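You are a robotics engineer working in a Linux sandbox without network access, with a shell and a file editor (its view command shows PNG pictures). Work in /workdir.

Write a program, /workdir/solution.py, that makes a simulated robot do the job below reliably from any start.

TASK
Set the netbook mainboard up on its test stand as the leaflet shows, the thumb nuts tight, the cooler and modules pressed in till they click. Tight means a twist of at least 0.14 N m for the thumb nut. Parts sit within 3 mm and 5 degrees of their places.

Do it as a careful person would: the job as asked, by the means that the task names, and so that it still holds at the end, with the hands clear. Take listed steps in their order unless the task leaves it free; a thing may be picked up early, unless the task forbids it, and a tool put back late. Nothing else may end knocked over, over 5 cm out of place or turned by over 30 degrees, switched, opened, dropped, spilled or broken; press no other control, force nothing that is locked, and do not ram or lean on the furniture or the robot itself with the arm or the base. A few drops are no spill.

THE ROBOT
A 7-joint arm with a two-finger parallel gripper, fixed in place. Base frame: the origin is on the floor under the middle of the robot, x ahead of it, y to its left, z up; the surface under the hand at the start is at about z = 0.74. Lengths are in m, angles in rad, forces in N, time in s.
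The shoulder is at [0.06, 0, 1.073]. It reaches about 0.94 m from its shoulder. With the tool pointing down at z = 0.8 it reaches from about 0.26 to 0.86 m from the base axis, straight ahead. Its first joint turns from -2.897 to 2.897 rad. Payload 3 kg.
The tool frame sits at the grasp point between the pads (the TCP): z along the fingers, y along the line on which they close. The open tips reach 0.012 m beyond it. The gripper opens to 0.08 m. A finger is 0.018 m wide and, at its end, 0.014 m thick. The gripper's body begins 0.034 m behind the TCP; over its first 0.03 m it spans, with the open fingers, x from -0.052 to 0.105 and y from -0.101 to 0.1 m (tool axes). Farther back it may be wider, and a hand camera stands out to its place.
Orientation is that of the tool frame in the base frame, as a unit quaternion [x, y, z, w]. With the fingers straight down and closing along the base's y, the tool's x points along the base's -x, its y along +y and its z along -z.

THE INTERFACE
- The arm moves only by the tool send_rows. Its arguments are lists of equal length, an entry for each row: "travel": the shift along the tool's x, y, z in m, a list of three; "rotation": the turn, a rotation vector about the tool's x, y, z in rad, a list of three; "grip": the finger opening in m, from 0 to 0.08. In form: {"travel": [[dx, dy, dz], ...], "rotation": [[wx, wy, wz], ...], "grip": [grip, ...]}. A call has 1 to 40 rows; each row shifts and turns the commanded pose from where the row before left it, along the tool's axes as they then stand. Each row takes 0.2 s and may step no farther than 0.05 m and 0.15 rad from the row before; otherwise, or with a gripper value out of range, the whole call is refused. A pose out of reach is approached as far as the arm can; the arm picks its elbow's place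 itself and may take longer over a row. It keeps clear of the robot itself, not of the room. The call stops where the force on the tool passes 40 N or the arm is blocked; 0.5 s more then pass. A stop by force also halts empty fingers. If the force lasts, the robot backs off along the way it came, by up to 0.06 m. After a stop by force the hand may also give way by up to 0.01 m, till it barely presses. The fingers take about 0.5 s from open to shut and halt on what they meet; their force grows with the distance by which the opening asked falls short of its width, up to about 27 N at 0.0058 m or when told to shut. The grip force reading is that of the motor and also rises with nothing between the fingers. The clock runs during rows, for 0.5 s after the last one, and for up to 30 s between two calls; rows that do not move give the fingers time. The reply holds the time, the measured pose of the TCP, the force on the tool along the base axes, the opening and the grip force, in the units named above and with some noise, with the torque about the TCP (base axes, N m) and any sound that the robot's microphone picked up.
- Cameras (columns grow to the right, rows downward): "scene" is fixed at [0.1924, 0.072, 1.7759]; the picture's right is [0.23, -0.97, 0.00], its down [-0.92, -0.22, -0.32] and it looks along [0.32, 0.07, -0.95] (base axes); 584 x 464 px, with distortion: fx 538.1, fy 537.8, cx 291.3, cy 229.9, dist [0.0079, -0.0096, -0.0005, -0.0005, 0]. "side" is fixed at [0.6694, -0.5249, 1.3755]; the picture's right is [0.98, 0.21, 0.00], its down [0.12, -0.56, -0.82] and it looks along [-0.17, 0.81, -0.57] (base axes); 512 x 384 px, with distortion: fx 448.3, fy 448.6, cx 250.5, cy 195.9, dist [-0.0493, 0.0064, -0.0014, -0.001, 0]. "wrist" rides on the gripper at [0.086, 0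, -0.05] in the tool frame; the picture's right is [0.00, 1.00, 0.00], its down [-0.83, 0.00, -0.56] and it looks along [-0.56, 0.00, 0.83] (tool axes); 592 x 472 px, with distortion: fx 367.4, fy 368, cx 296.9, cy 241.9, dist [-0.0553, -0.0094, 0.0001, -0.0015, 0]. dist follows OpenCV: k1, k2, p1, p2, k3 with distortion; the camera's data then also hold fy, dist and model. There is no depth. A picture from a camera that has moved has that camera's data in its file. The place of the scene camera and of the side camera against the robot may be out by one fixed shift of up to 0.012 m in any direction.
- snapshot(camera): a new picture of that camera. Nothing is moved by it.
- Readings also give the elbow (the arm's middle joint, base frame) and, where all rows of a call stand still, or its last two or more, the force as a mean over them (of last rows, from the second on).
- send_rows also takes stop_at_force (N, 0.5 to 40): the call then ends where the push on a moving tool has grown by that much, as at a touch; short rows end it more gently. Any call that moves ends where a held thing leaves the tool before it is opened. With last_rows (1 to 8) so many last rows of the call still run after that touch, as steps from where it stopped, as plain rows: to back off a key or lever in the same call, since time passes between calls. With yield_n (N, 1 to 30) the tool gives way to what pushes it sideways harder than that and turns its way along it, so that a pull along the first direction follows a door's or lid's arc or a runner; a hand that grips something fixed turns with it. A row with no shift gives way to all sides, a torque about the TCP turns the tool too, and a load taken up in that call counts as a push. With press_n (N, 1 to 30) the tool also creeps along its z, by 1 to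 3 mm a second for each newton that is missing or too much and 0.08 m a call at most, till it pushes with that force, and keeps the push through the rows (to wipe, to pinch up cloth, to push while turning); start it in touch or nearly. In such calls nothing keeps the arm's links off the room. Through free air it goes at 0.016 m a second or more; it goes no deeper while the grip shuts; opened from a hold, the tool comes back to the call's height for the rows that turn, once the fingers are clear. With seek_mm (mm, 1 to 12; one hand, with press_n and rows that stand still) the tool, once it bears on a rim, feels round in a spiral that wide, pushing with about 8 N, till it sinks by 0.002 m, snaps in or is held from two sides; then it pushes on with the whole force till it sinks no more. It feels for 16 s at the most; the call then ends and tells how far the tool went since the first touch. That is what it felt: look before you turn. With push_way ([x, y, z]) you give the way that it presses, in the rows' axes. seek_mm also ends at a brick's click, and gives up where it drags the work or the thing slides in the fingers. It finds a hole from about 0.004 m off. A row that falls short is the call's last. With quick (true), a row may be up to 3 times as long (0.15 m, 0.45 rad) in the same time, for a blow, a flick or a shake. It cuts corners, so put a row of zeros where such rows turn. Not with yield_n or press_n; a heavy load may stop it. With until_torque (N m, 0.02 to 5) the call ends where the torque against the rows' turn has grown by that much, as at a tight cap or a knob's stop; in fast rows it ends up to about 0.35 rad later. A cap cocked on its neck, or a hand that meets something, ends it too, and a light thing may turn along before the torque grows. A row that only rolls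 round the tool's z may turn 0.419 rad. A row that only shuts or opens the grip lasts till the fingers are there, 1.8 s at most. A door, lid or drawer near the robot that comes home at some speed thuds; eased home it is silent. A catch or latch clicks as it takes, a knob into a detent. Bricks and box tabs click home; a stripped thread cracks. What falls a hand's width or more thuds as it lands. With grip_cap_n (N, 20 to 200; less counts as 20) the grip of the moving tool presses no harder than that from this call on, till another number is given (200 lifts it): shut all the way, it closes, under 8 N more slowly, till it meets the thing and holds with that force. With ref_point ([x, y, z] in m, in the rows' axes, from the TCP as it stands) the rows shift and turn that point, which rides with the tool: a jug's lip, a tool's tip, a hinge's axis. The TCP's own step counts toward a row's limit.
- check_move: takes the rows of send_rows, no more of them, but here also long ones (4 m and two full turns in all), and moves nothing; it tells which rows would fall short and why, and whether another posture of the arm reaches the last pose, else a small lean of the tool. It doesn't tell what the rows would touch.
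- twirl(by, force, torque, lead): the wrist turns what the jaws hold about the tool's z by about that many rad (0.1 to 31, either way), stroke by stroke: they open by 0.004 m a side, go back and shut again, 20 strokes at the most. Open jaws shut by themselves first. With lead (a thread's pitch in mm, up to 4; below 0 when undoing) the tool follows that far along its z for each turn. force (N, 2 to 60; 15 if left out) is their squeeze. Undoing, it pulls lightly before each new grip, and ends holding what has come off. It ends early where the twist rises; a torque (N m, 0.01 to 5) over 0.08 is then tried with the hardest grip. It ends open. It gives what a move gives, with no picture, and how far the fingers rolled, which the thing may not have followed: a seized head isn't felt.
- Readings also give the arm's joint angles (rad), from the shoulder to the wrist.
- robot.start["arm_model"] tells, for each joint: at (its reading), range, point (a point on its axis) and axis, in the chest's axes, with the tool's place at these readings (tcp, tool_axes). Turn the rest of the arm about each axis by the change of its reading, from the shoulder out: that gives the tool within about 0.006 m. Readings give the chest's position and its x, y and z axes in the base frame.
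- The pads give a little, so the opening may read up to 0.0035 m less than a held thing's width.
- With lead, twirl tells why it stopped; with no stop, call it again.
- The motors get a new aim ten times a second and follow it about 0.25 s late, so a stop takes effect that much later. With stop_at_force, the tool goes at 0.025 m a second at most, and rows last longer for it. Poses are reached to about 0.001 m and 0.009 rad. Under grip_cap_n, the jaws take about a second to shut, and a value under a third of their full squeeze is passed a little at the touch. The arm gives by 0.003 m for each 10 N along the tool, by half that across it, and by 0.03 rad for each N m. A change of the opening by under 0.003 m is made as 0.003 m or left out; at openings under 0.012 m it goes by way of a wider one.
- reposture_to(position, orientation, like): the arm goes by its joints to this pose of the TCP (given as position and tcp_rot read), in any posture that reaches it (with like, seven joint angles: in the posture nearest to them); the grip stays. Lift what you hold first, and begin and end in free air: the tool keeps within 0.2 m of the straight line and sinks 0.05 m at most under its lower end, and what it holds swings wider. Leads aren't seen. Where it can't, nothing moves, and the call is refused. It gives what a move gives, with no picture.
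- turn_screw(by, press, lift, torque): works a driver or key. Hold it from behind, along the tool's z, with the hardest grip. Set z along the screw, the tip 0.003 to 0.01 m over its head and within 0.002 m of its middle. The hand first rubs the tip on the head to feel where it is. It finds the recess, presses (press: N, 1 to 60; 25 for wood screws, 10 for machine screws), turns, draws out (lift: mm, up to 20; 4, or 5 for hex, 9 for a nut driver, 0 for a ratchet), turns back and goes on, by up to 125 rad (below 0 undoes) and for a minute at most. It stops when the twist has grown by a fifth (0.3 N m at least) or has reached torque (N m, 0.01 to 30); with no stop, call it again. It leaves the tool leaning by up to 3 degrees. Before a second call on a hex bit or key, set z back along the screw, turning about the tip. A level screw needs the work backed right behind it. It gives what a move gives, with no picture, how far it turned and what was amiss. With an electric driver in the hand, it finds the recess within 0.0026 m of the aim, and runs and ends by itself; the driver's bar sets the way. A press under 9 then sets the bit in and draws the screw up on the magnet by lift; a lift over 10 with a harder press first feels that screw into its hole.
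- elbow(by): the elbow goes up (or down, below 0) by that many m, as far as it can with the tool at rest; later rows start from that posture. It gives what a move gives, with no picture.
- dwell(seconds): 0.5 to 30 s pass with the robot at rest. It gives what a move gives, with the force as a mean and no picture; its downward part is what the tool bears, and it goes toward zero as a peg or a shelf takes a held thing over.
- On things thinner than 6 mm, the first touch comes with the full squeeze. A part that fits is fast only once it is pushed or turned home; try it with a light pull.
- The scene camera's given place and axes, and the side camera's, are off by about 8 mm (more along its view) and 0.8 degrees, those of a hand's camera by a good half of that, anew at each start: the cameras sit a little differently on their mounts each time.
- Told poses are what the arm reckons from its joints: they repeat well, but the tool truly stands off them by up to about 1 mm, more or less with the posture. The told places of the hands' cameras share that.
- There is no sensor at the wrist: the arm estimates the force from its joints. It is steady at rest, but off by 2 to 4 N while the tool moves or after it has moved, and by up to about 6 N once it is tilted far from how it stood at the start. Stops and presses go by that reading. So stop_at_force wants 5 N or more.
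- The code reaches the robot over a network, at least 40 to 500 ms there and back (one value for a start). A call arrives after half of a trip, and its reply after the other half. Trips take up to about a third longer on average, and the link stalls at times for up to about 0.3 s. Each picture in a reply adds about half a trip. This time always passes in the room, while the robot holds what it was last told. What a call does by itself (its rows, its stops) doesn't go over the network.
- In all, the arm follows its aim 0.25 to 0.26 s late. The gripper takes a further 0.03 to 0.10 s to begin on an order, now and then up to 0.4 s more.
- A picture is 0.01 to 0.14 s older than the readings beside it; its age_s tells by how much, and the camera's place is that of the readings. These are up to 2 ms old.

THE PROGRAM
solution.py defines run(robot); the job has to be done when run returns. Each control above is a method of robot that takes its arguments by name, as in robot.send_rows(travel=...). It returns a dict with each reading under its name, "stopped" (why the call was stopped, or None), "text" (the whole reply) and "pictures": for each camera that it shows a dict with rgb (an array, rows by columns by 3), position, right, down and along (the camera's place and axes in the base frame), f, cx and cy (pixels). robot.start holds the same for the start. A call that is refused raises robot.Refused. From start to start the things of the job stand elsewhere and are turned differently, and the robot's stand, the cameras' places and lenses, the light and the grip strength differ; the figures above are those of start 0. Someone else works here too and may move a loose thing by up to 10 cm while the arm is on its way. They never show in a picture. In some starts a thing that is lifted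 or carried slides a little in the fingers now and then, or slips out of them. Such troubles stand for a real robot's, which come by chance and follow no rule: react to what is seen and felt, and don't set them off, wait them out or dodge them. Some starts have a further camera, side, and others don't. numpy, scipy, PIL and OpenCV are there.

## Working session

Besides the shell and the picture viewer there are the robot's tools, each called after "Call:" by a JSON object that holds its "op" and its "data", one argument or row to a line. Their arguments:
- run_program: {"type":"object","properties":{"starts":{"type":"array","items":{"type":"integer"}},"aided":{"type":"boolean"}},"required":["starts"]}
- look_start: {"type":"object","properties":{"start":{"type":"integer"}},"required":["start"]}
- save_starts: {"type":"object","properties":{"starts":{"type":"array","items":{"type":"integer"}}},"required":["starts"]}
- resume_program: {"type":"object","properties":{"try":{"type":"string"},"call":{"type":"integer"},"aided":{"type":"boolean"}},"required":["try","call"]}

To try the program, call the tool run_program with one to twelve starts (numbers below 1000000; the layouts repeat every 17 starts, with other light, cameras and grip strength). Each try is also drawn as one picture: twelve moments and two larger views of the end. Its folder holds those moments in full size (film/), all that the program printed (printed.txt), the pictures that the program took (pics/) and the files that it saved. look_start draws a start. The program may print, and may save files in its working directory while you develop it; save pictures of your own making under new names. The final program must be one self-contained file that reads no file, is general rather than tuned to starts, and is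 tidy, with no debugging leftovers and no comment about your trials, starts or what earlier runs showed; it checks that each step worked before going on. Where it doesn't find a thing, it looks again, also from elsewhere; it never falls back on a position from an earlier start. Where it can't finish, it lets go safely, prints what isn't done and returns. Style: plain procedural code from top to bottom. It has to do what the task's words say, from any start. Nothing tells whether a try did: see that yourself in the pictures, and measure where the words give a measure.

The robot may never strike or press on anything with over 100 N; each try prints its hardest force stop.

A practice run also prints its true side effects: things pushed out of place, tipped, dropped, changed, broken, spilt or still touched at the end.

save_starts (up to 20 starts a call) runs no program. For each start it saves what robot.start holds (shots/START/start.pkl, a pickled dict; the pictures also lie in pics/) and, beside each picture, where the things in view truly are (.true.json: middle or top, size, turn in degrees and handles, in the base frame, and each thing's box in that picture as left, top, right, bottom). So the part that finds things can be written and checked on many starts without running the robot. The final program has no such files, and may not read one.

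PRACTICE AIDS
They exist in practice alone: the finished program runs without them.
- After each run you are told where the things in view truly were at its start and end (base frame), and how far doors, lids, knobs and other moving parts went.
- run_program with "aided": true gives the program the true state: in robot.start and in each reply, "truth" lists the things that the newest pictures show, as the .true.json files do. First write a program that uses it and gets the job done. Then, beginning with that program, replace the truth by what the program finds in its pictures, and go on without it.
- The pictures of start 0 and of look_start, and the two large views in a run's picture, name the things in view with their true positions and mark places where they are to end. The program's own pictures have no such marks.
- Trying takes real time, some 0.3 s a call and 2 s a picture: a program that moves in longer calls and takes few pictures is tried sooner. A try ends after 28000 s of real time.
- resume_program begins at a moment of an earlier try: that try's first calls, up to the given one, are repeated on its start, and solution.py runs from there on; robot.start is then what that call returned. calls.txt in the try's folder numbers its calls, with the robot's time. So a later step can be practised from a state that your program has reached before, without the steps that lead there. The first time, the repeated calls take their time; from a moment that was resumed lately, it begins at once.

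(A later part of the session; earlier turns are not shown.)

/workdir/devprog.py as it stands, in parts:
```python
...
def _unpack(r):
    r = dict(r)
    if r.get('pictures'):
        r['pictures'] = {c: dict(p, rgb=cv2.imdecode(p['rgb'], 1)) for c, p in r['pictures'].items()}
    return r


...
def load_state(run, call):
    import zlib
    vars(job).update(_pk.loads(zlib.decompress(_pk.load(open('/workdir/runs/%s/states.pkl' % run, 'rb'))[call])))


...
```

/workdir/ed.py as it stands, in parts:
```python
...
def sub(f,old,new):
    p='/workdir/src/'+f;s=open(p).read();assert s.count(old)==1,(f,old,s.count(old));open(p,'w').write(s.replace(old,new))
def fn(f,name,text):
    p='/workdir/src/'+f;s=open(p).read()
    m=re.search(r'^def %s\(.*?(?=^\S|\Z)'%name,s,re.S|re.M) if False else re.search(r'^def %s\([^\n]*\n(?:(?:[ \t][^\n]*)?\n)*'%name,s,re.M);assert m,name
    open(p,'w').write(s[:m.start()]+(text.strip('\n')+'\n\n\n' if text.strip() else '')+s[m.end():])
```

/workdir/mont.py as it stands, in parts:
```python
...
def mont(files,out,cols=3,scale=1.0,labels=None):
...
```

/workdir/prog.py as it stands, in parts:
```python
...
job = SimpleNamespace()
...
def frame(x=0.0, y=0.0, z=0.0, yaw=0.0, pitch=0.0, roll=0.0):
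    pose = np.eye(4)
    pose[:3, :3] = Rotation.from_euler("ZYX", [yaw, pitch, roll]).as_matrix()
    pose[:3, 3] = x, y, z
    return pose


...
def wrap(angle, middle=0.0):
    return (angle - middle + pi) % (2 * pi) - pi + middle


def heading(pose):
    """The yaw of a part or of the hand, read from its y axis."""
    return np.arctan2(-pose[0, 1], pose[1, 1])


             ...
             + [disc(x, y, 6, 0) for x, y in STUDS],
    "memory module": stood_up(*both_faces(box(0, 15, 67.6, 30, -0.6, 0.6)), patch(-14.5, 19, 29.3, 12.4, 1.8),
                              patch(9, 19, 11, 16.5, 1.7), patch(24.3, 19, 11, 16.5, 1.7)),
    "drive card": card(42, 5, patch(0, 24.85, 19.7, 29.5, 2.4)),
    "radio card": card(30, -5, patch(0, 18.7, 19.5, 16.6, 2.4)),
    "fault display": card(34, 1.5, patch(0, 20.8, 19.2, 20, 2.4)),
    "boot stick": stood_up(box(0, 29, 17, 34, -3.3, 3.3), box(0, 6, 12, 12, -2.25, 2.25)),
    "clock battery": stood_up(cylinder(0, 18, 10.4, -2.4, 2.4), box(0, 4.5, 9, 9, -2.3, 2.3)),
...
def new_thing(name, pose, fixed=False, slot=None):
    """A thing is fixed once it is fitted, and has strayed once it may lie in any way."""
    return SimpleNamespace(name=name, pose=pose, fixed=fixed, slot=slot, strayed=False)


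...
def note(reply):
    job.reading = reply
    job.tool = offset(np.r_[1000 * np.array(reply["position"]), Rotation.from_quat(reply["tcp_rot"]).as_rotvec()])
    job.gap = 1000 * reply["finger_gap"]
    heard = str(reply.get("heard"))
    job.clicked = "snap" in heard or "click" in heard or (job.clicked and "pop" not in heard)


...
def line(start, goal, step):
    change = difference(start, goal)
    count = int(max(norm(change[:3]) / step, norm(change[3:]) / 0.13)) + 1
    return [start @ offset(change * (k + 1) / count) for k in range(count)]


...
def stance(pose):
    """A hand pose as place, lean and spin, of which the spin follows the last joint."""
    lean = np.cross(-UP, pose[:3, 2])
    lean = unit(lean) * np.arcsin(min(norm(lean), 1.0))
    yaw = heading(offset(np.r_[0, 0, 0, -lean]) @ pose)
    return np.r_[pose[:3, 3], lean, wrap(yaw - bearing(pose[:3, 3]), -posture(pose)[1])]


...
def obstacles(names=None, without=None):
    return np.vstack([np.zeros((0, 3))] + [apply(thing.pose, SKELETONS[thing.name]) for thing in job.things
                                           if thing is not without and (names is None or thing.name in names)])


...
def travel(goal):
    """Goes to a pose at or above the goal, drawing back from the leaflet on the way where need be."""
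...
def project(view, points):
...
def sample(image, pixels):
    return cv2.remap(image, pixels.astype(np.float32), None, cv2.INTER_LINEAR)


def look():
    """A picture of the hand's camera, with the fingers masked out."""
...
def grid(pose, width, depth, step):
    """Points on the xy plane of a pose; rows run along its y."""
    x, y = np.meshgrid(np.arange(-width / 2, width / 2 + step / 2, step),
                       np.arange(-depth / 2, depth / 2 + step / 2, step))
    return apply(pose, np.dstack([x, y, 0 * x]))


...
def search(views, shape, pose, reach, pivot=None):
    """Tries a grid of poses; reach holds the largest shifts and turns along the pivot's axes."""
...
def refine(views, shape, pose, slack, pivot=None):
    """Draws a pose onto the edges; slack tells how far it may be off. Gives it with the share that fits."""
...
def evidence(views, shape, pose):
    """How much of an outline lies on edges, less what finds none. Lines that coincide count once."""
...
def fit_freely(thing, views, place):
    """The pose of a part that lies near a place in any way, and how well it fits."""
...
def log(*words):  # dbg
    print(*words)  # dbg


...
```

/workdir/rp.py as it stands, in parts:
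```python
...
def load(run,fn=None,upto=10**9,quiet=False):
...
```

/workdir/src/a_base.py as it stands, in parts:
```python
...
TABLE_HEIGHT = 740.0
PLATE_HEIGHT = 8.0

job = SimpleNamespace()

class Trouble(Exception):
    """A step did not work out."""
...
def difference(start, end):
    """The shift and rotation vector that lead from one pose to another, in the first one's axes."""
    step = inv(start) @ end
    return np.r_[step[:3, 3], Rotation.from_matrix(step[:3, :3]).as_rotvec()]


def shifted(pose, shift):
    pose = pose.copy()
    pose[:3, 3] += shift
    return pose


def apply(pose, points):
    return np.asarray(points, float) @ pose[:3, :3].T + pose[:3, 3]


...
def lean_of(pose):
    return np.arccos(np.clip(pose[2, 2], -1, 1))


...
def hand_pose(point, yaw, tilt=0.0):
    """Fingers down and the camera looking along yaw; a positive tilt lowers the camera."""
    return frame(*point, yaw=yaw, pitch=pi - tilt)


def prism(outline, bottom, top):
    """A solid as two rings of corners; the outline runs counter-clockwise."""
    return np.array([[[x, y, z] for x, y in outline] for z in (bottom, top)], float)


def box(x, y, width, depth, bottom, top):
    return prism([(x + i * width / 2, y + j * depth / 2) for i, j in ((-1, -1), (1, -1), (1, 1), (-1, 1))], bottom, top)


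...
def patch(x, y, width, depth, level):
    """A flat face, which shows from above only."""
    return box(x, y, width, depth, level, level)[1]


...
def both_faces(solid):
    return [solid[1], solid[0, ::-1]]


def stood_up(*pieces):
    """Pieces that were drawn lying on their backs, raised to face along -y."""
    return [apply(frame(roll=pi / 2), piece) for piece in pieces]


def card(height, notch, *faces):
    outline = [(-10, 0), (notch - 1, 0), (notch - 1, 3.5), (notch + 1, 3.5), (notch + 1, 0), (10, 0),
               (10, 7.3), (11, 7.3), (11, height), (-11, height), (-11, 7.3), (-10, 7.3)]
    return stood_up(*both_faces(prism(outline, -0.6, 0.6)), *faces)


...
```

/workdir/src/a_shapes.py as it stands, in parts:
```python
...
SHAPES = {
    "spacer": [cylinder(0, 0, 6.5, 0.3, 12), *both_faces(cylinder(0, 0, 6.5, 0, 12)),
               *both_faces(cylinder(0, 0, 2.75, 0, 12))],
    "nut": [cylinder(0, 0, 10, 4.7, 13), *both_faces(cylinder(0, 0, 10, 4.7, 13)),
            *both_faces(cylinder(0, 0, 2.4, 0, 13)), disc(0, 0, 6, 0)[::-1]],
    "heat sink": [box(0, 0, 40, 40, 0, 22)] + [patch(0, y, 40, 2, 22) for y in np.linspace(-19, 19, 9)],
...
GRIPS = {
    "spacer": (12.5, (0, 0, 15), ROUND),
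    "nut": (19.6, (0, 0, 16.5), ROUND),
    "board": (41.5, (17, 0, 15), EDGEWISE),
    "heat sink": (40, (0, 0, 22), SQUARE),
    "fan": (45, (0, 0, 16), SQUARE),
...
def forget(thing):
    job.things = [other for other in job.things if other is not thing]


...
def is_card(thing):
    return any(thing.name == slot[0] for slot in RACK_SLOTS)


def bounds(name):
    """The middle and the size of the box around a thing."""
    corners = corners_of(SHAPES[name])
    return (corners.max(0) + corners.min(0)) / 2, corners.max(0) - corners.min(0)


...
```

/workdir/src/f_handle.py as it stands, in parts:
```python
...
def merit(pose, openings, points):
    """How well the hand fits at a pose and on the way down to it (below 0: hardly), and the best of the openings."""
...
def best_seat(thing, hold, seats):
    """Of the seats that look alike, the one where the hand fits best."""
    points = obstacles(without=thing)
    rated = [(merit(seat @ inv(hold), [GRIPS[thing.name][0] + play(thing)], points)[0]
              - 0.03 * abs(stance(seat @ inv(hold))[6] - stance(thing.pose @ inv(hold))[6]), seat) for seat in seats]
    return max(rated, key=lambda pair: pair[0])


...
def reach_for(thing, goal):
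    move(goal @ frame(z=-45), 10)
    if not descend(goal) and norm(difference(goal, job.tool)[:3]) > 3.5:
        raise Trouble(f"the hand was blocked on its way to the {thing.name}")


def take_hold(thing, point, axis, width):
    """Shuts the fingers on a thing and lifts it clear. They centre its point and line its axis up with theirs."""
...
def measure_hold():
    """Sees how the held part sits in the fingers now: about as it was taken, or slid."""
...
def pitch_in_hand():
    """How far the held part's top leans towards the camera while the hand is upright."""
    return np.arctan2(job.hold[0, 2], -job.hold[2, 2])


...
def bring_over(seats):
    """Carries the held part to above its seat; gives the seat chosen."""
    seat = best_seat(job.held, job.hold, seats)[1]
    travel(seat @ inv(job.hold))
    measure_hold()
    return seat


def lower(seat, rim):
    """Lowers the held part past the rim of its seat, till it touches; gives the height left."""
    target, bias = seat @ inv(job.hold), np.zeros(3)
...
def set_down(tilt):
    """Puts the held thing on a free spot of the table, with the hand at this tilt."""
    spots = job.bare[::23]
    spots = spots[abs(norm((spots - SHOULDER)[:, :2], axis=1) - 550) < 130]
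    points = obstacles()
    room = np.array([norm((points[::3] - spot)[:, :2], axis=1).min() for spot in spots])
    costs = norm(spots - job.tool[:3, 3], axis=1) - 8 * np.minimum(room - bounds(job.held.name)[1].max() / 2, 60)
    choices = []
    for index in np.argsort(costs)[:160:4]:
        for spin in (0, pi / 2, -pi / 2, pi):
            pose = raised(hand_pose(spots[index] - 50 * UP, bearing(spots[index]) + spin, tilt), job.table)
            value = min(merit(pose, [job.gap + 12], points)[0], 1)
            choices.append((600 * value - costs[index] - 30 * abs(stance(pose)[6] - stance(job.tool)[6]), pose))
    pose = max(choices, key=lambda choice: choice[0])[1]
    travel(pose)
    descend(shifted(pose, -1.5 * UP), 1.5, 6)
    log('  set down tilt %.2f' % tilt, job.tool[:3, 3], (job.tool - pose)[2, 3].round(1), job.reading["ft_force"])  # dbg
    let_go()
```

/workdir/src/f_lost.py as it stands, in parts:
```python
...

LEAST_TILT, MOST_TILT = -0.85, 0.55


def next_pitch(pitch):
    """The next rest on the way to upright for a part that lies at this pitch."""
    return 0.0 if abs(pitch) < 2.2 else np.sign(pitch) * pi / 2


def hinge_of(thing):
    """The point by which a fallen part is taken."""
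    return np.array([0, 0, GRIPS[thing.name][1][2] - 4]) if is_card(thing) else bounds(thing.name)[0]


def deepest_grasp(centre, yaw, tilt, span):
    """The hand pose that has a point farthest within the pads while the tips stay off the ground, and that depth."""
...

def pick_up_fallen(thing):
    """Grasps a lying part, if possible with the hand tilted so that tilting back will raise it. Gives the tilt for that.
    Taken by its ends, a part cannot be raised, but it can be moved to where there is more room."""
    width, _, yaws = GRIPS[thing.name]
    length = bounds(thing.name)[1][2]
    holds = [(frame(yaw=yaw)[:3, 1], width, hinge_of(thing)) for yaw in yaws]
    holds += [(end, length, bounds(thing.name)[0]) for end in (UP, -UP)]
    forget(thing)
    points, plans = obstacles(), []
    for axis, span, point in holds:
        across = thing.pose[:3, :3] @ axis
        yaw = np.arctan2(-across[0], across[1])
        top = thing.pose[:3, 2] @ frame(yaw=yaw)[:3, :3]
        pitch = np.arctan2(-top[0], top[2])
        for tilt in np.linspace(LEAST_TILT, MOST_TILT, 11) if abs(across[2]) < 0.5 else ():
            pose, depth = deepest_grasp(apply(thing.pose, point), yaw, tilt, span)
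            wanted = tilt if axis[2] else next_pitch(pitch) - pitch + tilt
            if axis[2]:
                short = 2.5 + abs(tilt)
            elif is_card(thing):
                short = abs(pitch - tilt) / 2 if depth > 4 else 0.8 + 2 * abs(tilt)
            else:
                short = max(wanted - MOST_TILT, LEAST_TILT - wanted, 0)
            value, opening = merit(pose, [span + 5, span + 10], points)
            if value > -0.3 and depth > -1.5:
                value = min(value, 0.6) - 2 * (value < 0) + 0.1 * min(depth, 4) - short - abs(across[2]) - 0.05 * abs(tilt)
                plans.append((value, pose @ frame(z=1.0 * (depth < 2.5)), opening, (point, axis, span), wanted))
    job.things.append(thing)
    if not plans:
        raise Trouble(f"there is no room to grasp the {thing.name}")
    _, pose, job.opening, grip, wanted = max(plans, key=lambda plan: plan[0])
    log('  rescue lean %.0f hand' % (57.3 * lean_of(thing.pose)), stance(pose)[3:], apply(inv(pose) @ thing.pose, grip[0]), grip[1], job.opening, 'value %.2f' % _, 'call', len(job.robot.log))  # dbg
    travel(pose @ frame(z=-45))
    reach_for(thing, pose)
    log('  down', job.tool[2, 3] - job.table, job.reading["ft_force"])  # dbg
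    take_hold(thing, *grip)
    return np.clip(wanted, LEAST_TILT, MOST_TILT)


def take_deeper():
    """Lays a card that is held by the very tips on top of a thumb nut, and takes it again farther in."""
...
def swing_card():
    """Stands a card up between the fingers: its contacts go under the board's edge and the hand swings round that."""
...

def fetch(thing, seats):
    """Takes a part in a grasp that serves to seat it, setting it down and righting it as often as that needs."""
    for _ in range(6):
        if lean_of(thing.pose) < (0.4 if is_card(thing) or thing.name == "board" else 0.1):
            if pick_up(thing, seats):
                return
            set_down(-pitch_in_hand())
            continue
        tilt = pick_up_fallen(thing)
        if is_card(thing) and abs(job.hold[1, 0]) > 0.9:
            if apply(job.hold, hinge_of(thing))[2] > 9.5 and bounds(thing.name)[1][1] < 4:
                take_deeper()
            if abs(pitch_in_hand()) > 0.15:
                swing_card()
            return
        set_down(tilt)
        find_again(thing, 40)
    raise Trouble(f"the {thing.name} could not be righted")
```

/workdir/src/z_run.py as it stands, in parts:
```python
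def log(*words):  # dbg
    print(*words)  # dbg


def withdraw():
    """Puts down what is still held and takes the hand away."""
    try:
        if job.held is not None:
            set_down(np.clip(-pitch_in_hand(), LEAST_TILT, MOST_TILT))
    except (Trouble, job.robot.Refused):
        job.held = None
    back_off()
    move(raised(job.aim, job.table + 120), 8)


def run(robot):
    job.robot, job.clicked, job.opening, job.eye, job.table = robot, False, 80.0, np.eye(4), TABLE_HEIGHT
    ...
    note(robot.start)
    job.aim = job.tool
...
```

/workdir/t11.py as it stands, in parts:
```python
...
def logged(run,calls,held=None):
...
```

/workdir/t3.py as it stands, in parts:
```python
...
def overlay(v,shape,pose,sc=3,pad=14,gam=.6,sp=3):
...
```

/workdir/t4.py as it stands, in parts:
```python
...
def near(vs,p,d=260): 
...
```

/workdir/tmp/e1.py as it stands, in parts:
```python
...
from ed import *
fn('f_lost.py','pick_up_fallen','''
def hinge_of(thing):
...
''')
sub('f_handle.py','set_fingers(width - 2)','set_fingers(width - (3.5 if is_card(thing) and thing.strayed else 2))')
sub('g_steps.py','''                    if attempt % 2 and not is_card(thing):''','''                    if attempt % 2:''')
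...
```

View /workdir/tmp/a.png

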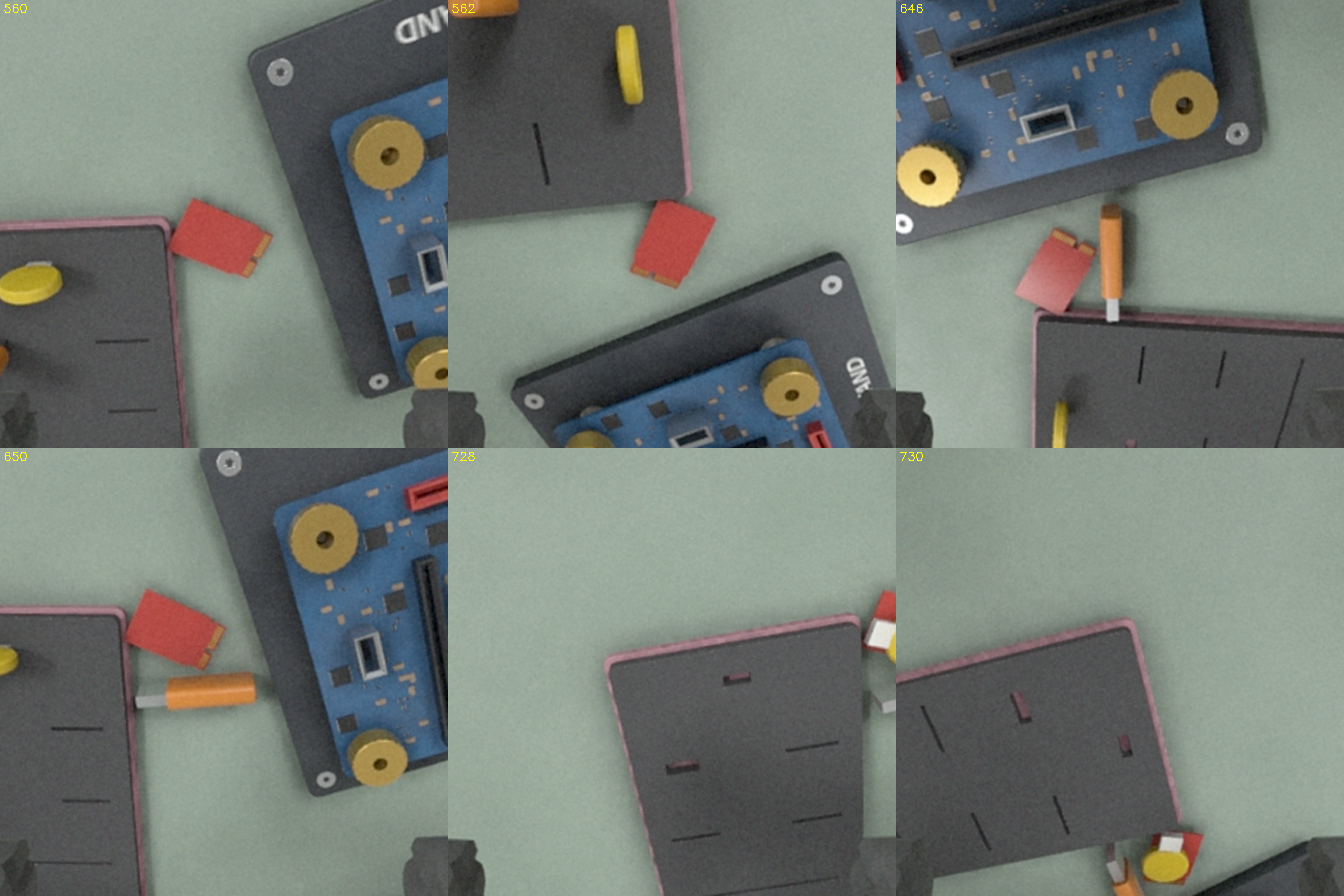

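```bash
cd /workdir; cat > t21.py <<'E'
from t11 import *
import re,glob
ims=[];lab=[]
for run in ('026_start47','026_start52','026_start54','026_start58','026_start63','026_start56'):
    txt=open(f'runs/{run}/out.txt').read()
    L=pickle.load(open(f'runs/{run}/log.pkl','rb'))
    for name in ('boot stick','clock battery'):
        m=re.search(name+r' t .*?hold near.*?call (\d+)',txt,re.S)
        c=int(m.group(1));im=P._unpack(L[c][2])['pictures']['wrist']['rgb'][230:420,220:380,::-1]
        t=[t for t in L[c][2]['truth'] if 'mainboard' in t['name']]
        k=c
        while 'tcp_rot' not in L[k][2]:k-=1
        P.job.clicked=False;note(L[k][2])
        ims.append((255*(im/255)**.7).astype(np.uint8));lab.append('%s %.0f'%(run[-2:],np.degrees(wrap(heading(job.tool)+pi/4,pi/2))))
mont(ims,'tmp/b.png',6,1.4,lab)
load_state('030_start54',sorted(pickle.load(open('runs/030_start54/states.pkl','rb')))[0])
V=logged('030_start54',[47,49,51,53])
th=new_thing('memory module',np.eye(4))
pose,fit=fit_freely(th,V,np.array([548,108,742.]))
pr(fit,pose)
ims=[]
for v in V[:2]+V[3:]:
    im=sample(v.image,project(v,grid(pose@frame(0,-1.7,15,roll=pi/2),80,40,.1)))[::-1].astype(np.uint8)[...,::-1].copy()
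    for x in range(-40,41,5): cv2.line(im,((x+40)*10,0),((x+40)*10,12 if x else 30),(0,0,255))
    for y in range(-5,36,5): cv2.line(im,(0,(35-y)*10),(12 if y else 30,(35-y)*10),(0,0,255))
    ims.append(im)
mont(ims[:2]+[cv2.resize(cv2.imread('tmp/b.png'),(801,401))][:0],'tmp/a.png',2,.85)
a,b=cv2.imread('tmp/a.png'),cv2.imread('tmp/b.png');w=max(a.shape[1],b.shape[1])
cv2.imwrite('tmp/a.png',np.vstack([np.pad(i,((0,0),(0,w-i.shape[1]),(0,0))) for i in (a,b)]))
E
./build; python3 t21.py
```

```text
Traceback (most recent call last):
  File "/workdir/t21.py", line 19, in <module>
    pose,fit=fit_freely(th,V,np.array([548,108,742.]))
             ~~~~~~~~~~^^^^^^^^^^^^^^^^^^^^^^^^^^^^^^^
  File "/workdir/devprog.py", line 1135, in fit_freely
    maps = [likeness(view, thing) for view in views]
            ~~~~~~~~^^^^^^^^^^^^^
  File "/workdir/devprog.py", line 1091, in likeness
    return (colour_share(view, thing.name) * view.free * (1 - cover(view, known, 1))).astype(np.float32)
            ~~~~~~~~~~~~^^^^^^^^^^^^^^^^^^
  File "/workdir/devprog.py", line 482, in colour_share
    part = job.colours[name] / job.colours[name].sum()
           ~~~~~~~~~~~^^^^^^
KeyError: 'memory module'
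```

View /workdir/tmp/a.png

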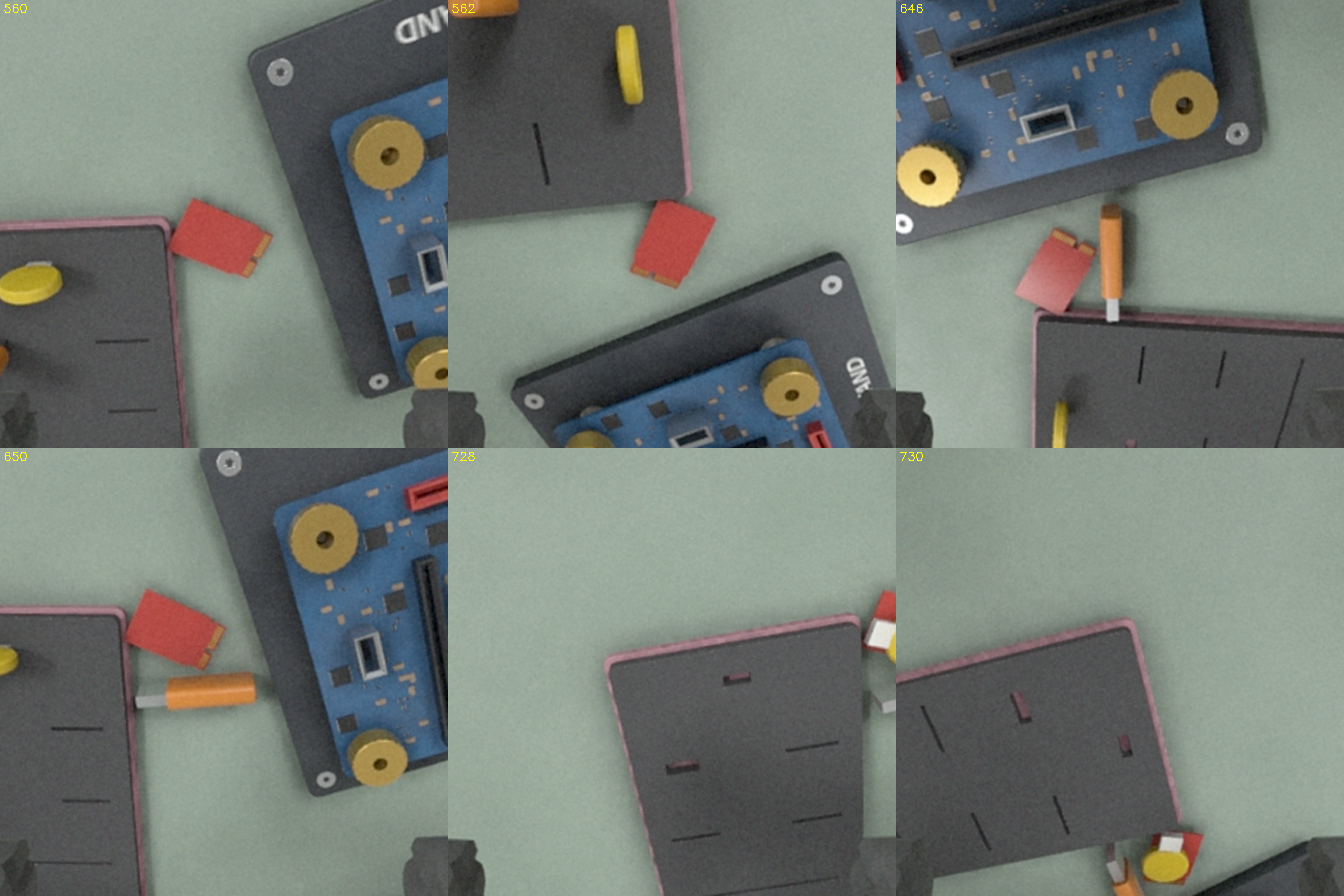

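```bash
cd /workdir && rm -f tmp/a.png; sed -i "s/'rb')))\[0\])/'rb')))[1])/" t21.py && python3 t21.py
```

```text
0.48631317907316424 [[ -0.2   0.1  -1.  562.6]
 [  1.    0.   -0.2 110.9]
 [ -0.   -1.   -0.1 742.6]
 [  0.    0.    0.    1. ]]
```

View /workdir/tmp/a.png

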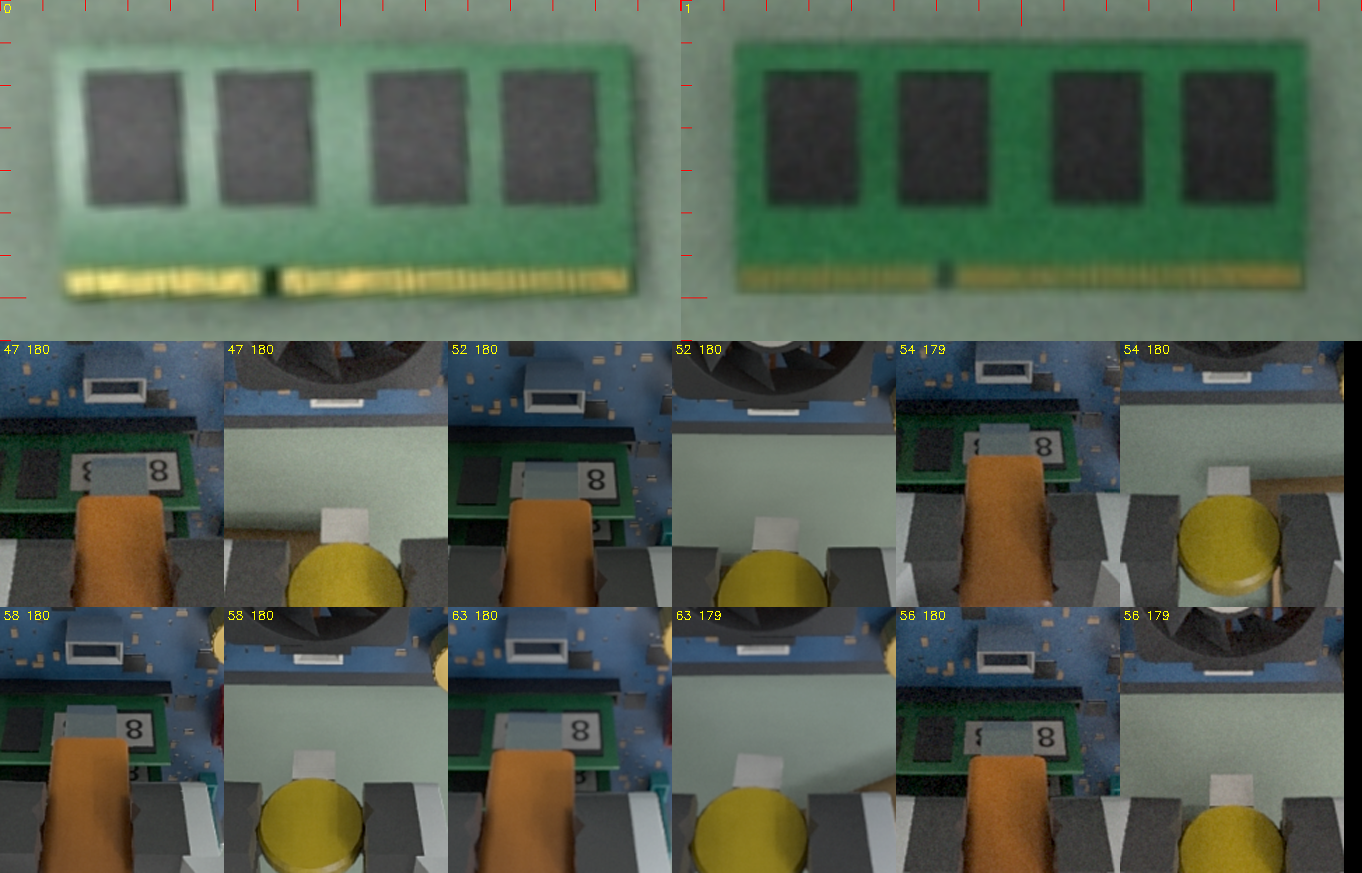

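```bash
cd /workdir && cat ed.py && python3 - <<'E'
from ed import *
sub('a_shapes','''    "memory module": stood_up(*both_faces(box(0, 15, 67.6, 30, -0.6, 0.6)), patch(-14.5, 19, 29.3, 12.4, 1.8),
                              patch(9, 19, 11, 16.5, 1.7), patch(24.3, 19, 11, 16.5, 1.7)),
    "drive card": card(42, 5, patch(0, 24.85, 19.7, 29.5, 2.4)),
    "radio card": card(30, -5, patch(0, 18.7, 19.5, 16.6, 2.4)),
    "fault display": card(34, 1.5, patch(0, 20.8, 19.2, 20, 2.4)),
''','''    "memory module": card(67.6, 30, 0, 8.5, patch(-14.5, 19, 29.3, 12.4, 1.8),
                          *[patch(x, 19, 11, 16.5, 1.7) for x in (9, 24.3)],
                          *[patch(x, 19, 11, 16.5, -1.7)[::-1] for x in (-24.3, -9, 9, 24.3)]),
    "drive card": card(22, 42, 1, 5, patch(0, 24.85, 19.7, 29.5, 2.4)),
    "radio card": card(22, 30, 1, -5, patch(0, 18.7, 19.5, 16.6, 2.4)),
    "fault display": card(22, 34, 1, 1.5, patch(0, 20.8, 19.2, 20, 2.4)),
''')
E
grep -n "def card" -A5 src/a_base.py
```

```text
"sub(file, old, new): exact unique replacement; fn(file, name, text): replace a top-level function"
import re
def sub(f,old,new):
    p='/workdir/src/'+f;s=open(p).read();assert s.count(old)==1,(f,old,s.count(old));open(p,'w').write(s.replace(old,new))
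def fn(f,name,text):
    p='/workdir/src/'+f;s=open(p).read()
    m=re.search(r'^def %s\(.*?(?=^\S|\Z)'%name,s,re.S|re.M) if False else re.search(r'^def %s\([^\n]*\n(?:(?:[ \t][^\n]*)?\n)*'%name,s,re.M);assert m,name
    open(p,'w').write(s[:m.start()]+(text.strip('\n')+'\n\n\n' if text.strip() else '')+s[m.end():])
123:def card(height, notch, *faces):
124-    outline = [(-10, 0), (notch - 1, 0), (notch - 1, 3.5), (notch + 1, 3.5), (notch + 1, 0), (10, 0),
125-               (10, 7.3), (11, 7.3), (11, height), (-11, height), (-11, 7.3), (-10, 7.3)]
126-    return stood_up(*both_faces(prism(outline, -0.6, 0.6)), *faces)
127-
128-Traceback (most recent call last):
  File "<stdin>", line 2, in <module>
  File "/workdir/ed.py", line 4, in sub
    p='/workdir/src/'+f;s=open(p).read();assert s.count(old)==1,(f,old,s.count(old));open(p,'w').write(s.replace(old,new))
                          ~~~~^^^
FileNotFoundError: [Errno 2] No such file or directory: '/workdir/src/a_shapes'
```

```bash
cd /workdir && rm -rf src_old8 && cp -r src src_old8 && python3 - <<'E'
from ed import *
sub('a_shapes.py','''    "memory module": stood_up(*both_faces(box(0, 15, 67.6, 30, -0.6, 0.6)), patch(-14.5, 19, 29.3, 12.4, 1.8),
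                              patch(9, 19, 11, 16.5, 1.7), patch(24.3, 19, 11, 16.5, 1.7)),
    "drive card": card(42, 5, patch(0, 24.85, 19.7, 29.5, 2.4)),
    "radio card": card(30, -5, patch(0, 18.7, 19.5, 16.6, 2.4)),
    "fault display": card(34, 1.5, patch(0, 20.8, 19.2, 20, 2.4)),
''','''    "memory module": card(67.6, 30, 0.1, 8.5, patch(-14.5, 19, 29.3, 12.4, 1.8),
                          *[patch(x, 19, 11, 16.5, 1.7) for x in (9, 24.3)],
                          *[patch(x, 19, 11, 16.5, -1.7)[::-1] for x in (-24.3, -9, 9, 24.3)]),
    "drive card": card(22, 42, 1, 5, patch(0, 24.85, 19.7, 29.5, 2.4)),
    "radio card": card(22, 30, 1, -5, patch(0, 18.7, 19.5, 16.6, 2.4)),
    "fault display": card(22, 34, 1, 1.5, patch(0, 20.8, 19.2, 20, 2.4)),
''')
fn('a_base.py','card','''
def card(width, height, shoulder, notch, *faces):
    edge, tab = width / 2, width / 2 - shoulder
    rim = [(-tab, 0), (notch - 1, 0), (notch - 1, 3.5), (notch + 1, 3.5), (notch + 1, 0), (tab, 0),
           (tab, 7.3), (edge, 7.3), (edge, height), (-edge, height), (-edge, 7.3), (-tab, 7.3)]
    return stood_up(*both_faces(prism(rim, -0.6, 0.6)), *faces)
''')
sub('a_base.py','PLATE_HEIGHT = 8.0\n','PLATE_HEIGHT = 8.0\nLEAST_TILT, MOST_TILT = -0.85, 0.55\n')
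sub('f_lost.py','LEAST_TILT, MOST_TILT = -0.85, 0.55\n\n\n','')
sub('f_handle.py','''    """Puts the held thing on a free spot of the table, with the hand at this tilt."""
''','''    """Puts the held thing on a free spot of the table, with the hand as near this tilt as the table allows."""
    tilt = np.clip(tilt, LEAST_TILT, MOST_TILT)
''')
sub('z_run.py','set_down(np.clip(-pitch_in_hand(), LEAST_TILT, MOST_TILT))','set_down(-pitch_in_hand())')
sub('f_handle.py','''    seat = best_seat(job.held, job.hold, seats)[1]
    travel(seat @ inv(job.hold))
    measure_hold()
    return seat
''','''    seat = best_seat(job.held, job.hold, seats)[1]
    travel(seat @ inv(job.hold))
    measure_hold()
    if abs(pitch_in_hand()) > 0.65:
        set_down(-pitch_in_hand())
        raise Trouble("the part had swung round between the fingers")
    return seat
''')
fn('f_lost.py','pick_up_fallen','''
def pick_up_fallen(thing):
    """Grasps a lying part, if possible with the hand tilted so that tilting back will raise it; gives the tilt for that.
    Taken otherwise than by its sides, a part can only be moved to where there is more room, or be rolled flat."""
    width, _, yaws = GRIPS[thing.name]
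    middle, size = bounds(thing.name)
    holds = [(frame(yaw=yaw)[:3, 1], width, hinge_of(thing)) for yaw in yaws]
    holds += [(side * np.eye(3)[k], size[k], middle) for k in (1, 2) for side in (1, -1) if size[k] > 6]
    forget(thing)
    points, plans = obstacles(), []
    for number, (axis, span, point) in enumerate(holds):
        across = thing.pose[:3, :3] @ axis
        yaw = np.arctan2(-across[0], across[1])
        _, face, top = thing.pose[:3, :3].T @ frame(yaw=yaw)[:3, :3]
        pitch = np.arctan2(-top[0], top[2])
        roll = wrap(2 * np.arctan2(-face[0], face[2])) / 2 if axis[2] and is_card(thing) else 0
        for tilt in np.linspace(LEAST_TILT, MOST_TILT, 11) if abs(across[2]) < 0.5 else ():
            pose, depth = deepest_grasp(apply(thing.pose, point), yaw, tilt, span)
            wanted = tilt + (next_pitch(pitch) - pitch if number < len(yaws) else -roll)
            short = max(wanted - MOST_TILT, LEAST_TILT - wanted, 0)
            if number >= len(yaws):
                short += 2.5 + 0.3 * abs(tilt) - 0.5 * abs(roll)
            elif is_card(thing):
                short = abs(pitch - tilt) / 2 if depth > 4 else 0.8 + 2 * abs(tilt)
            value, opening = merit(pose, [span + 5, span + 10], points)
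            if value > -0.3 and depth > -1.5 and span <= 75:
                value = min(value, 0.6) - 2 * (value < 0) + 0.1 * min(depth, 4) - short - abs(across[2]) - 0.05 * abs(tilt)
                plans.append((value, pose @ frame(z=1.0 * (depth < 2.5)), min(opening, 80), (point, axis, span), wanted))
    job.things.append(thing)
    if not plans:
        raise Trouble(f"there is no room to grasp the {thing.name}")
    _, pose, job.opening, grip, wanted = max(plans, key=lambda plan: plan[0])
    log('  rescue lean %.0f hand' % (57.3 * lean_of(thing.pose)), stance(pose)[3:], apply(inv(pose) @ thing.pose, grip[0]), grip[1], job.opening, 'value %.2f' % _, 'call', len(job.robot.log))  # dbg
    travel(pose @ frame(z=-45))
    reach_for(thing, pose)
    log('  down', job.tool[2, 3] - job.table, job.reading["ft_force"])  # dbg
    take_hold(thing, *grip)
    return wanted
''')
sub('f_lost.py','''def fetch(thing, seats):''','''def measure_card():
    """Sees how far a card has swung between the fingers, and which of its faces it shows."""
    view, tool, shape = look(), job.tool, SHAPES[job.held.name]
    guesses = [search([view], shape, tool @ frame(z=3) @ job.hold @ frame(yaw=turn), (8, 0, 8, 0, 0.5, 0), tool)
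               for turn in (0, pi)]
    poses = [refine([view], shape, guess, (1, 0.4, 2, 0.005, 0.05, 0.01), tool)[0] for guess in guesses]
    log('  faces', [(round(evidence([view], shape, pose)), difference(tool, pose @ frame(yaw=turn) @ inv(job.hold))[::2] * [1, 1, 57]) for pose, turn in zip(poses, (0, pi))], 'call', len(job.robot.log) - 1)  # dbg
    job.hold = inv(tool) @ max(poses, key=lambda pose: evidence([view], shape, pose))


def stand_card_up():
    """Brings a card that was picked up lying into line with the fingers; tells whether that worked."""
    if apply(job.hold, hinge_of(job.held))[2] > 8.5 and bounds(job.held.name)[1][1] < 4:
        take_deeper()
    for _ in range(3):
        if abs(pitch_in_hand()) > 0.45:
            swing_card()
        if abs(pitch_in_hand()) < 0.45:
            measure_card()
        if abs(pitch_in_hand()) < 0.45:
            return True
    return False


def fetch(thing, seats):''')
sub('f_lost.py','''        if is_card(thing) and abs(job.hold[1, 0]) > 0.9:
            if apply(job.hold, hinge_of(thing))[2] > 9.5 and bounds(thing.name)[1][1] < 4:
                take_deeper()
            if abs(pitch_in_hand()) > 0.15:
                swing_card()
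            return
''','''        if is_card(thing) and abs(job.hold[1, 0]) > 0.9 and stand_card_up():
            return
''')
E
./build && cat > t22.py <<'E'
from t11 import *
import re,time
P.log=pr
S=sorted(pickle.load(open('runs/030_start54/states.pkl','rb')))
load_state('030_start54',S[-1])
ims=[]
for name,call,pv,pitch in (('memory module',71,(-.1,0,5.6),-1),('drive card',377,(.6,0,4.5),1),('radio card',521,(.5,0,5.8),1)):
    th=new_thing(name,np.eye(4));v=logged('030_start54',[call],th)[0]
    for turn in (pi/2,-pi/2):
        h=inv(hand_pose(hinge_of(th),turn));h=shifted(h,pv)
        job.held,job.hold=th,h;job.robot.log=[0]
        t=time.time();measure_card()
        p=job.tool@job.hold
        pr(name,'yaw %.0f lean %.0f'%(np.degrees(heading(p)),np.degrees(lean_of(p))),apply(p,bounds(name)[0]),[(t['centre'],t['yaw'],t['tilt']) for t in v.truth if t['name'][:5]==name[:5]][-1],'%.1fs'%(time.time()-t))
    ims.append(overlay(v,SHAPES[name],p,400))
mont(ims,'tmp/a.png',3,1)
E
python3 t22.py
```

```text
  faces [(145, array([-6.3,  5.1, 18.6])), (195, array([-6.5,  5.1, 18.9]))] call 0
memory module yaw -135 lean 19 [544.3 343.3 820.6] ([0.544, 0.343, 0.821], 135.0, 19) 0.5s
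  faces [(195, array([-6.5,  5.1, 18.9])), (145, array([-6.3,  5.1, 18.6]))] call 0
memory module yaw -135 lean 19 [544.3 343.3 820.6] ([0.544, 0.343, 0.821], 135.0, 19) 0.5s
  faces [(70, array([ 2.7,  3.1, -8.6])), (48, array([ -3.9,   6.8, -13.5]))] call 0
drive card yaw 134 lean 8 [542.8 391.5 832.8] ([0.543, 0.393, 0.833], 134.0, 10) 0.2s
  faces [(48, array([ -3.9,   6.8, -13.5])), (70, array([ 2.7,  3.1, -8.6]))] call 0
drive card yaw 134 lean 8 [542.8 391.5 832.8] ([0.543, 0.393, 0.833], 134.0, 10) 0.2s
  faces [(54, array([  3.4,   3.4, -18.8])), (30, array([ -2.9,   6.2, -21.6]))] call 0
radio card yaw -46 lean 19 [480.5 329.  819.1] ([0.479, 0.328, 0.82], -46.0, 19) 0.2s
  faces [(30, array([ -2.9,   6.2, -21.6])), (54, array([  3.4,   3.4, -18.8]))] call 0
radio card yaw -46 lean 19 [480.5 329.  819.1] ([0.479, 0.328, 0.82], -46.0, 19) 0.2s
```

```bash
cd /workdir; ./build; grep -n "^_RESUME\|^_INJECT" solution.py
```

```text
1613:_RESUME = None
1709:_INJECT = {}
```

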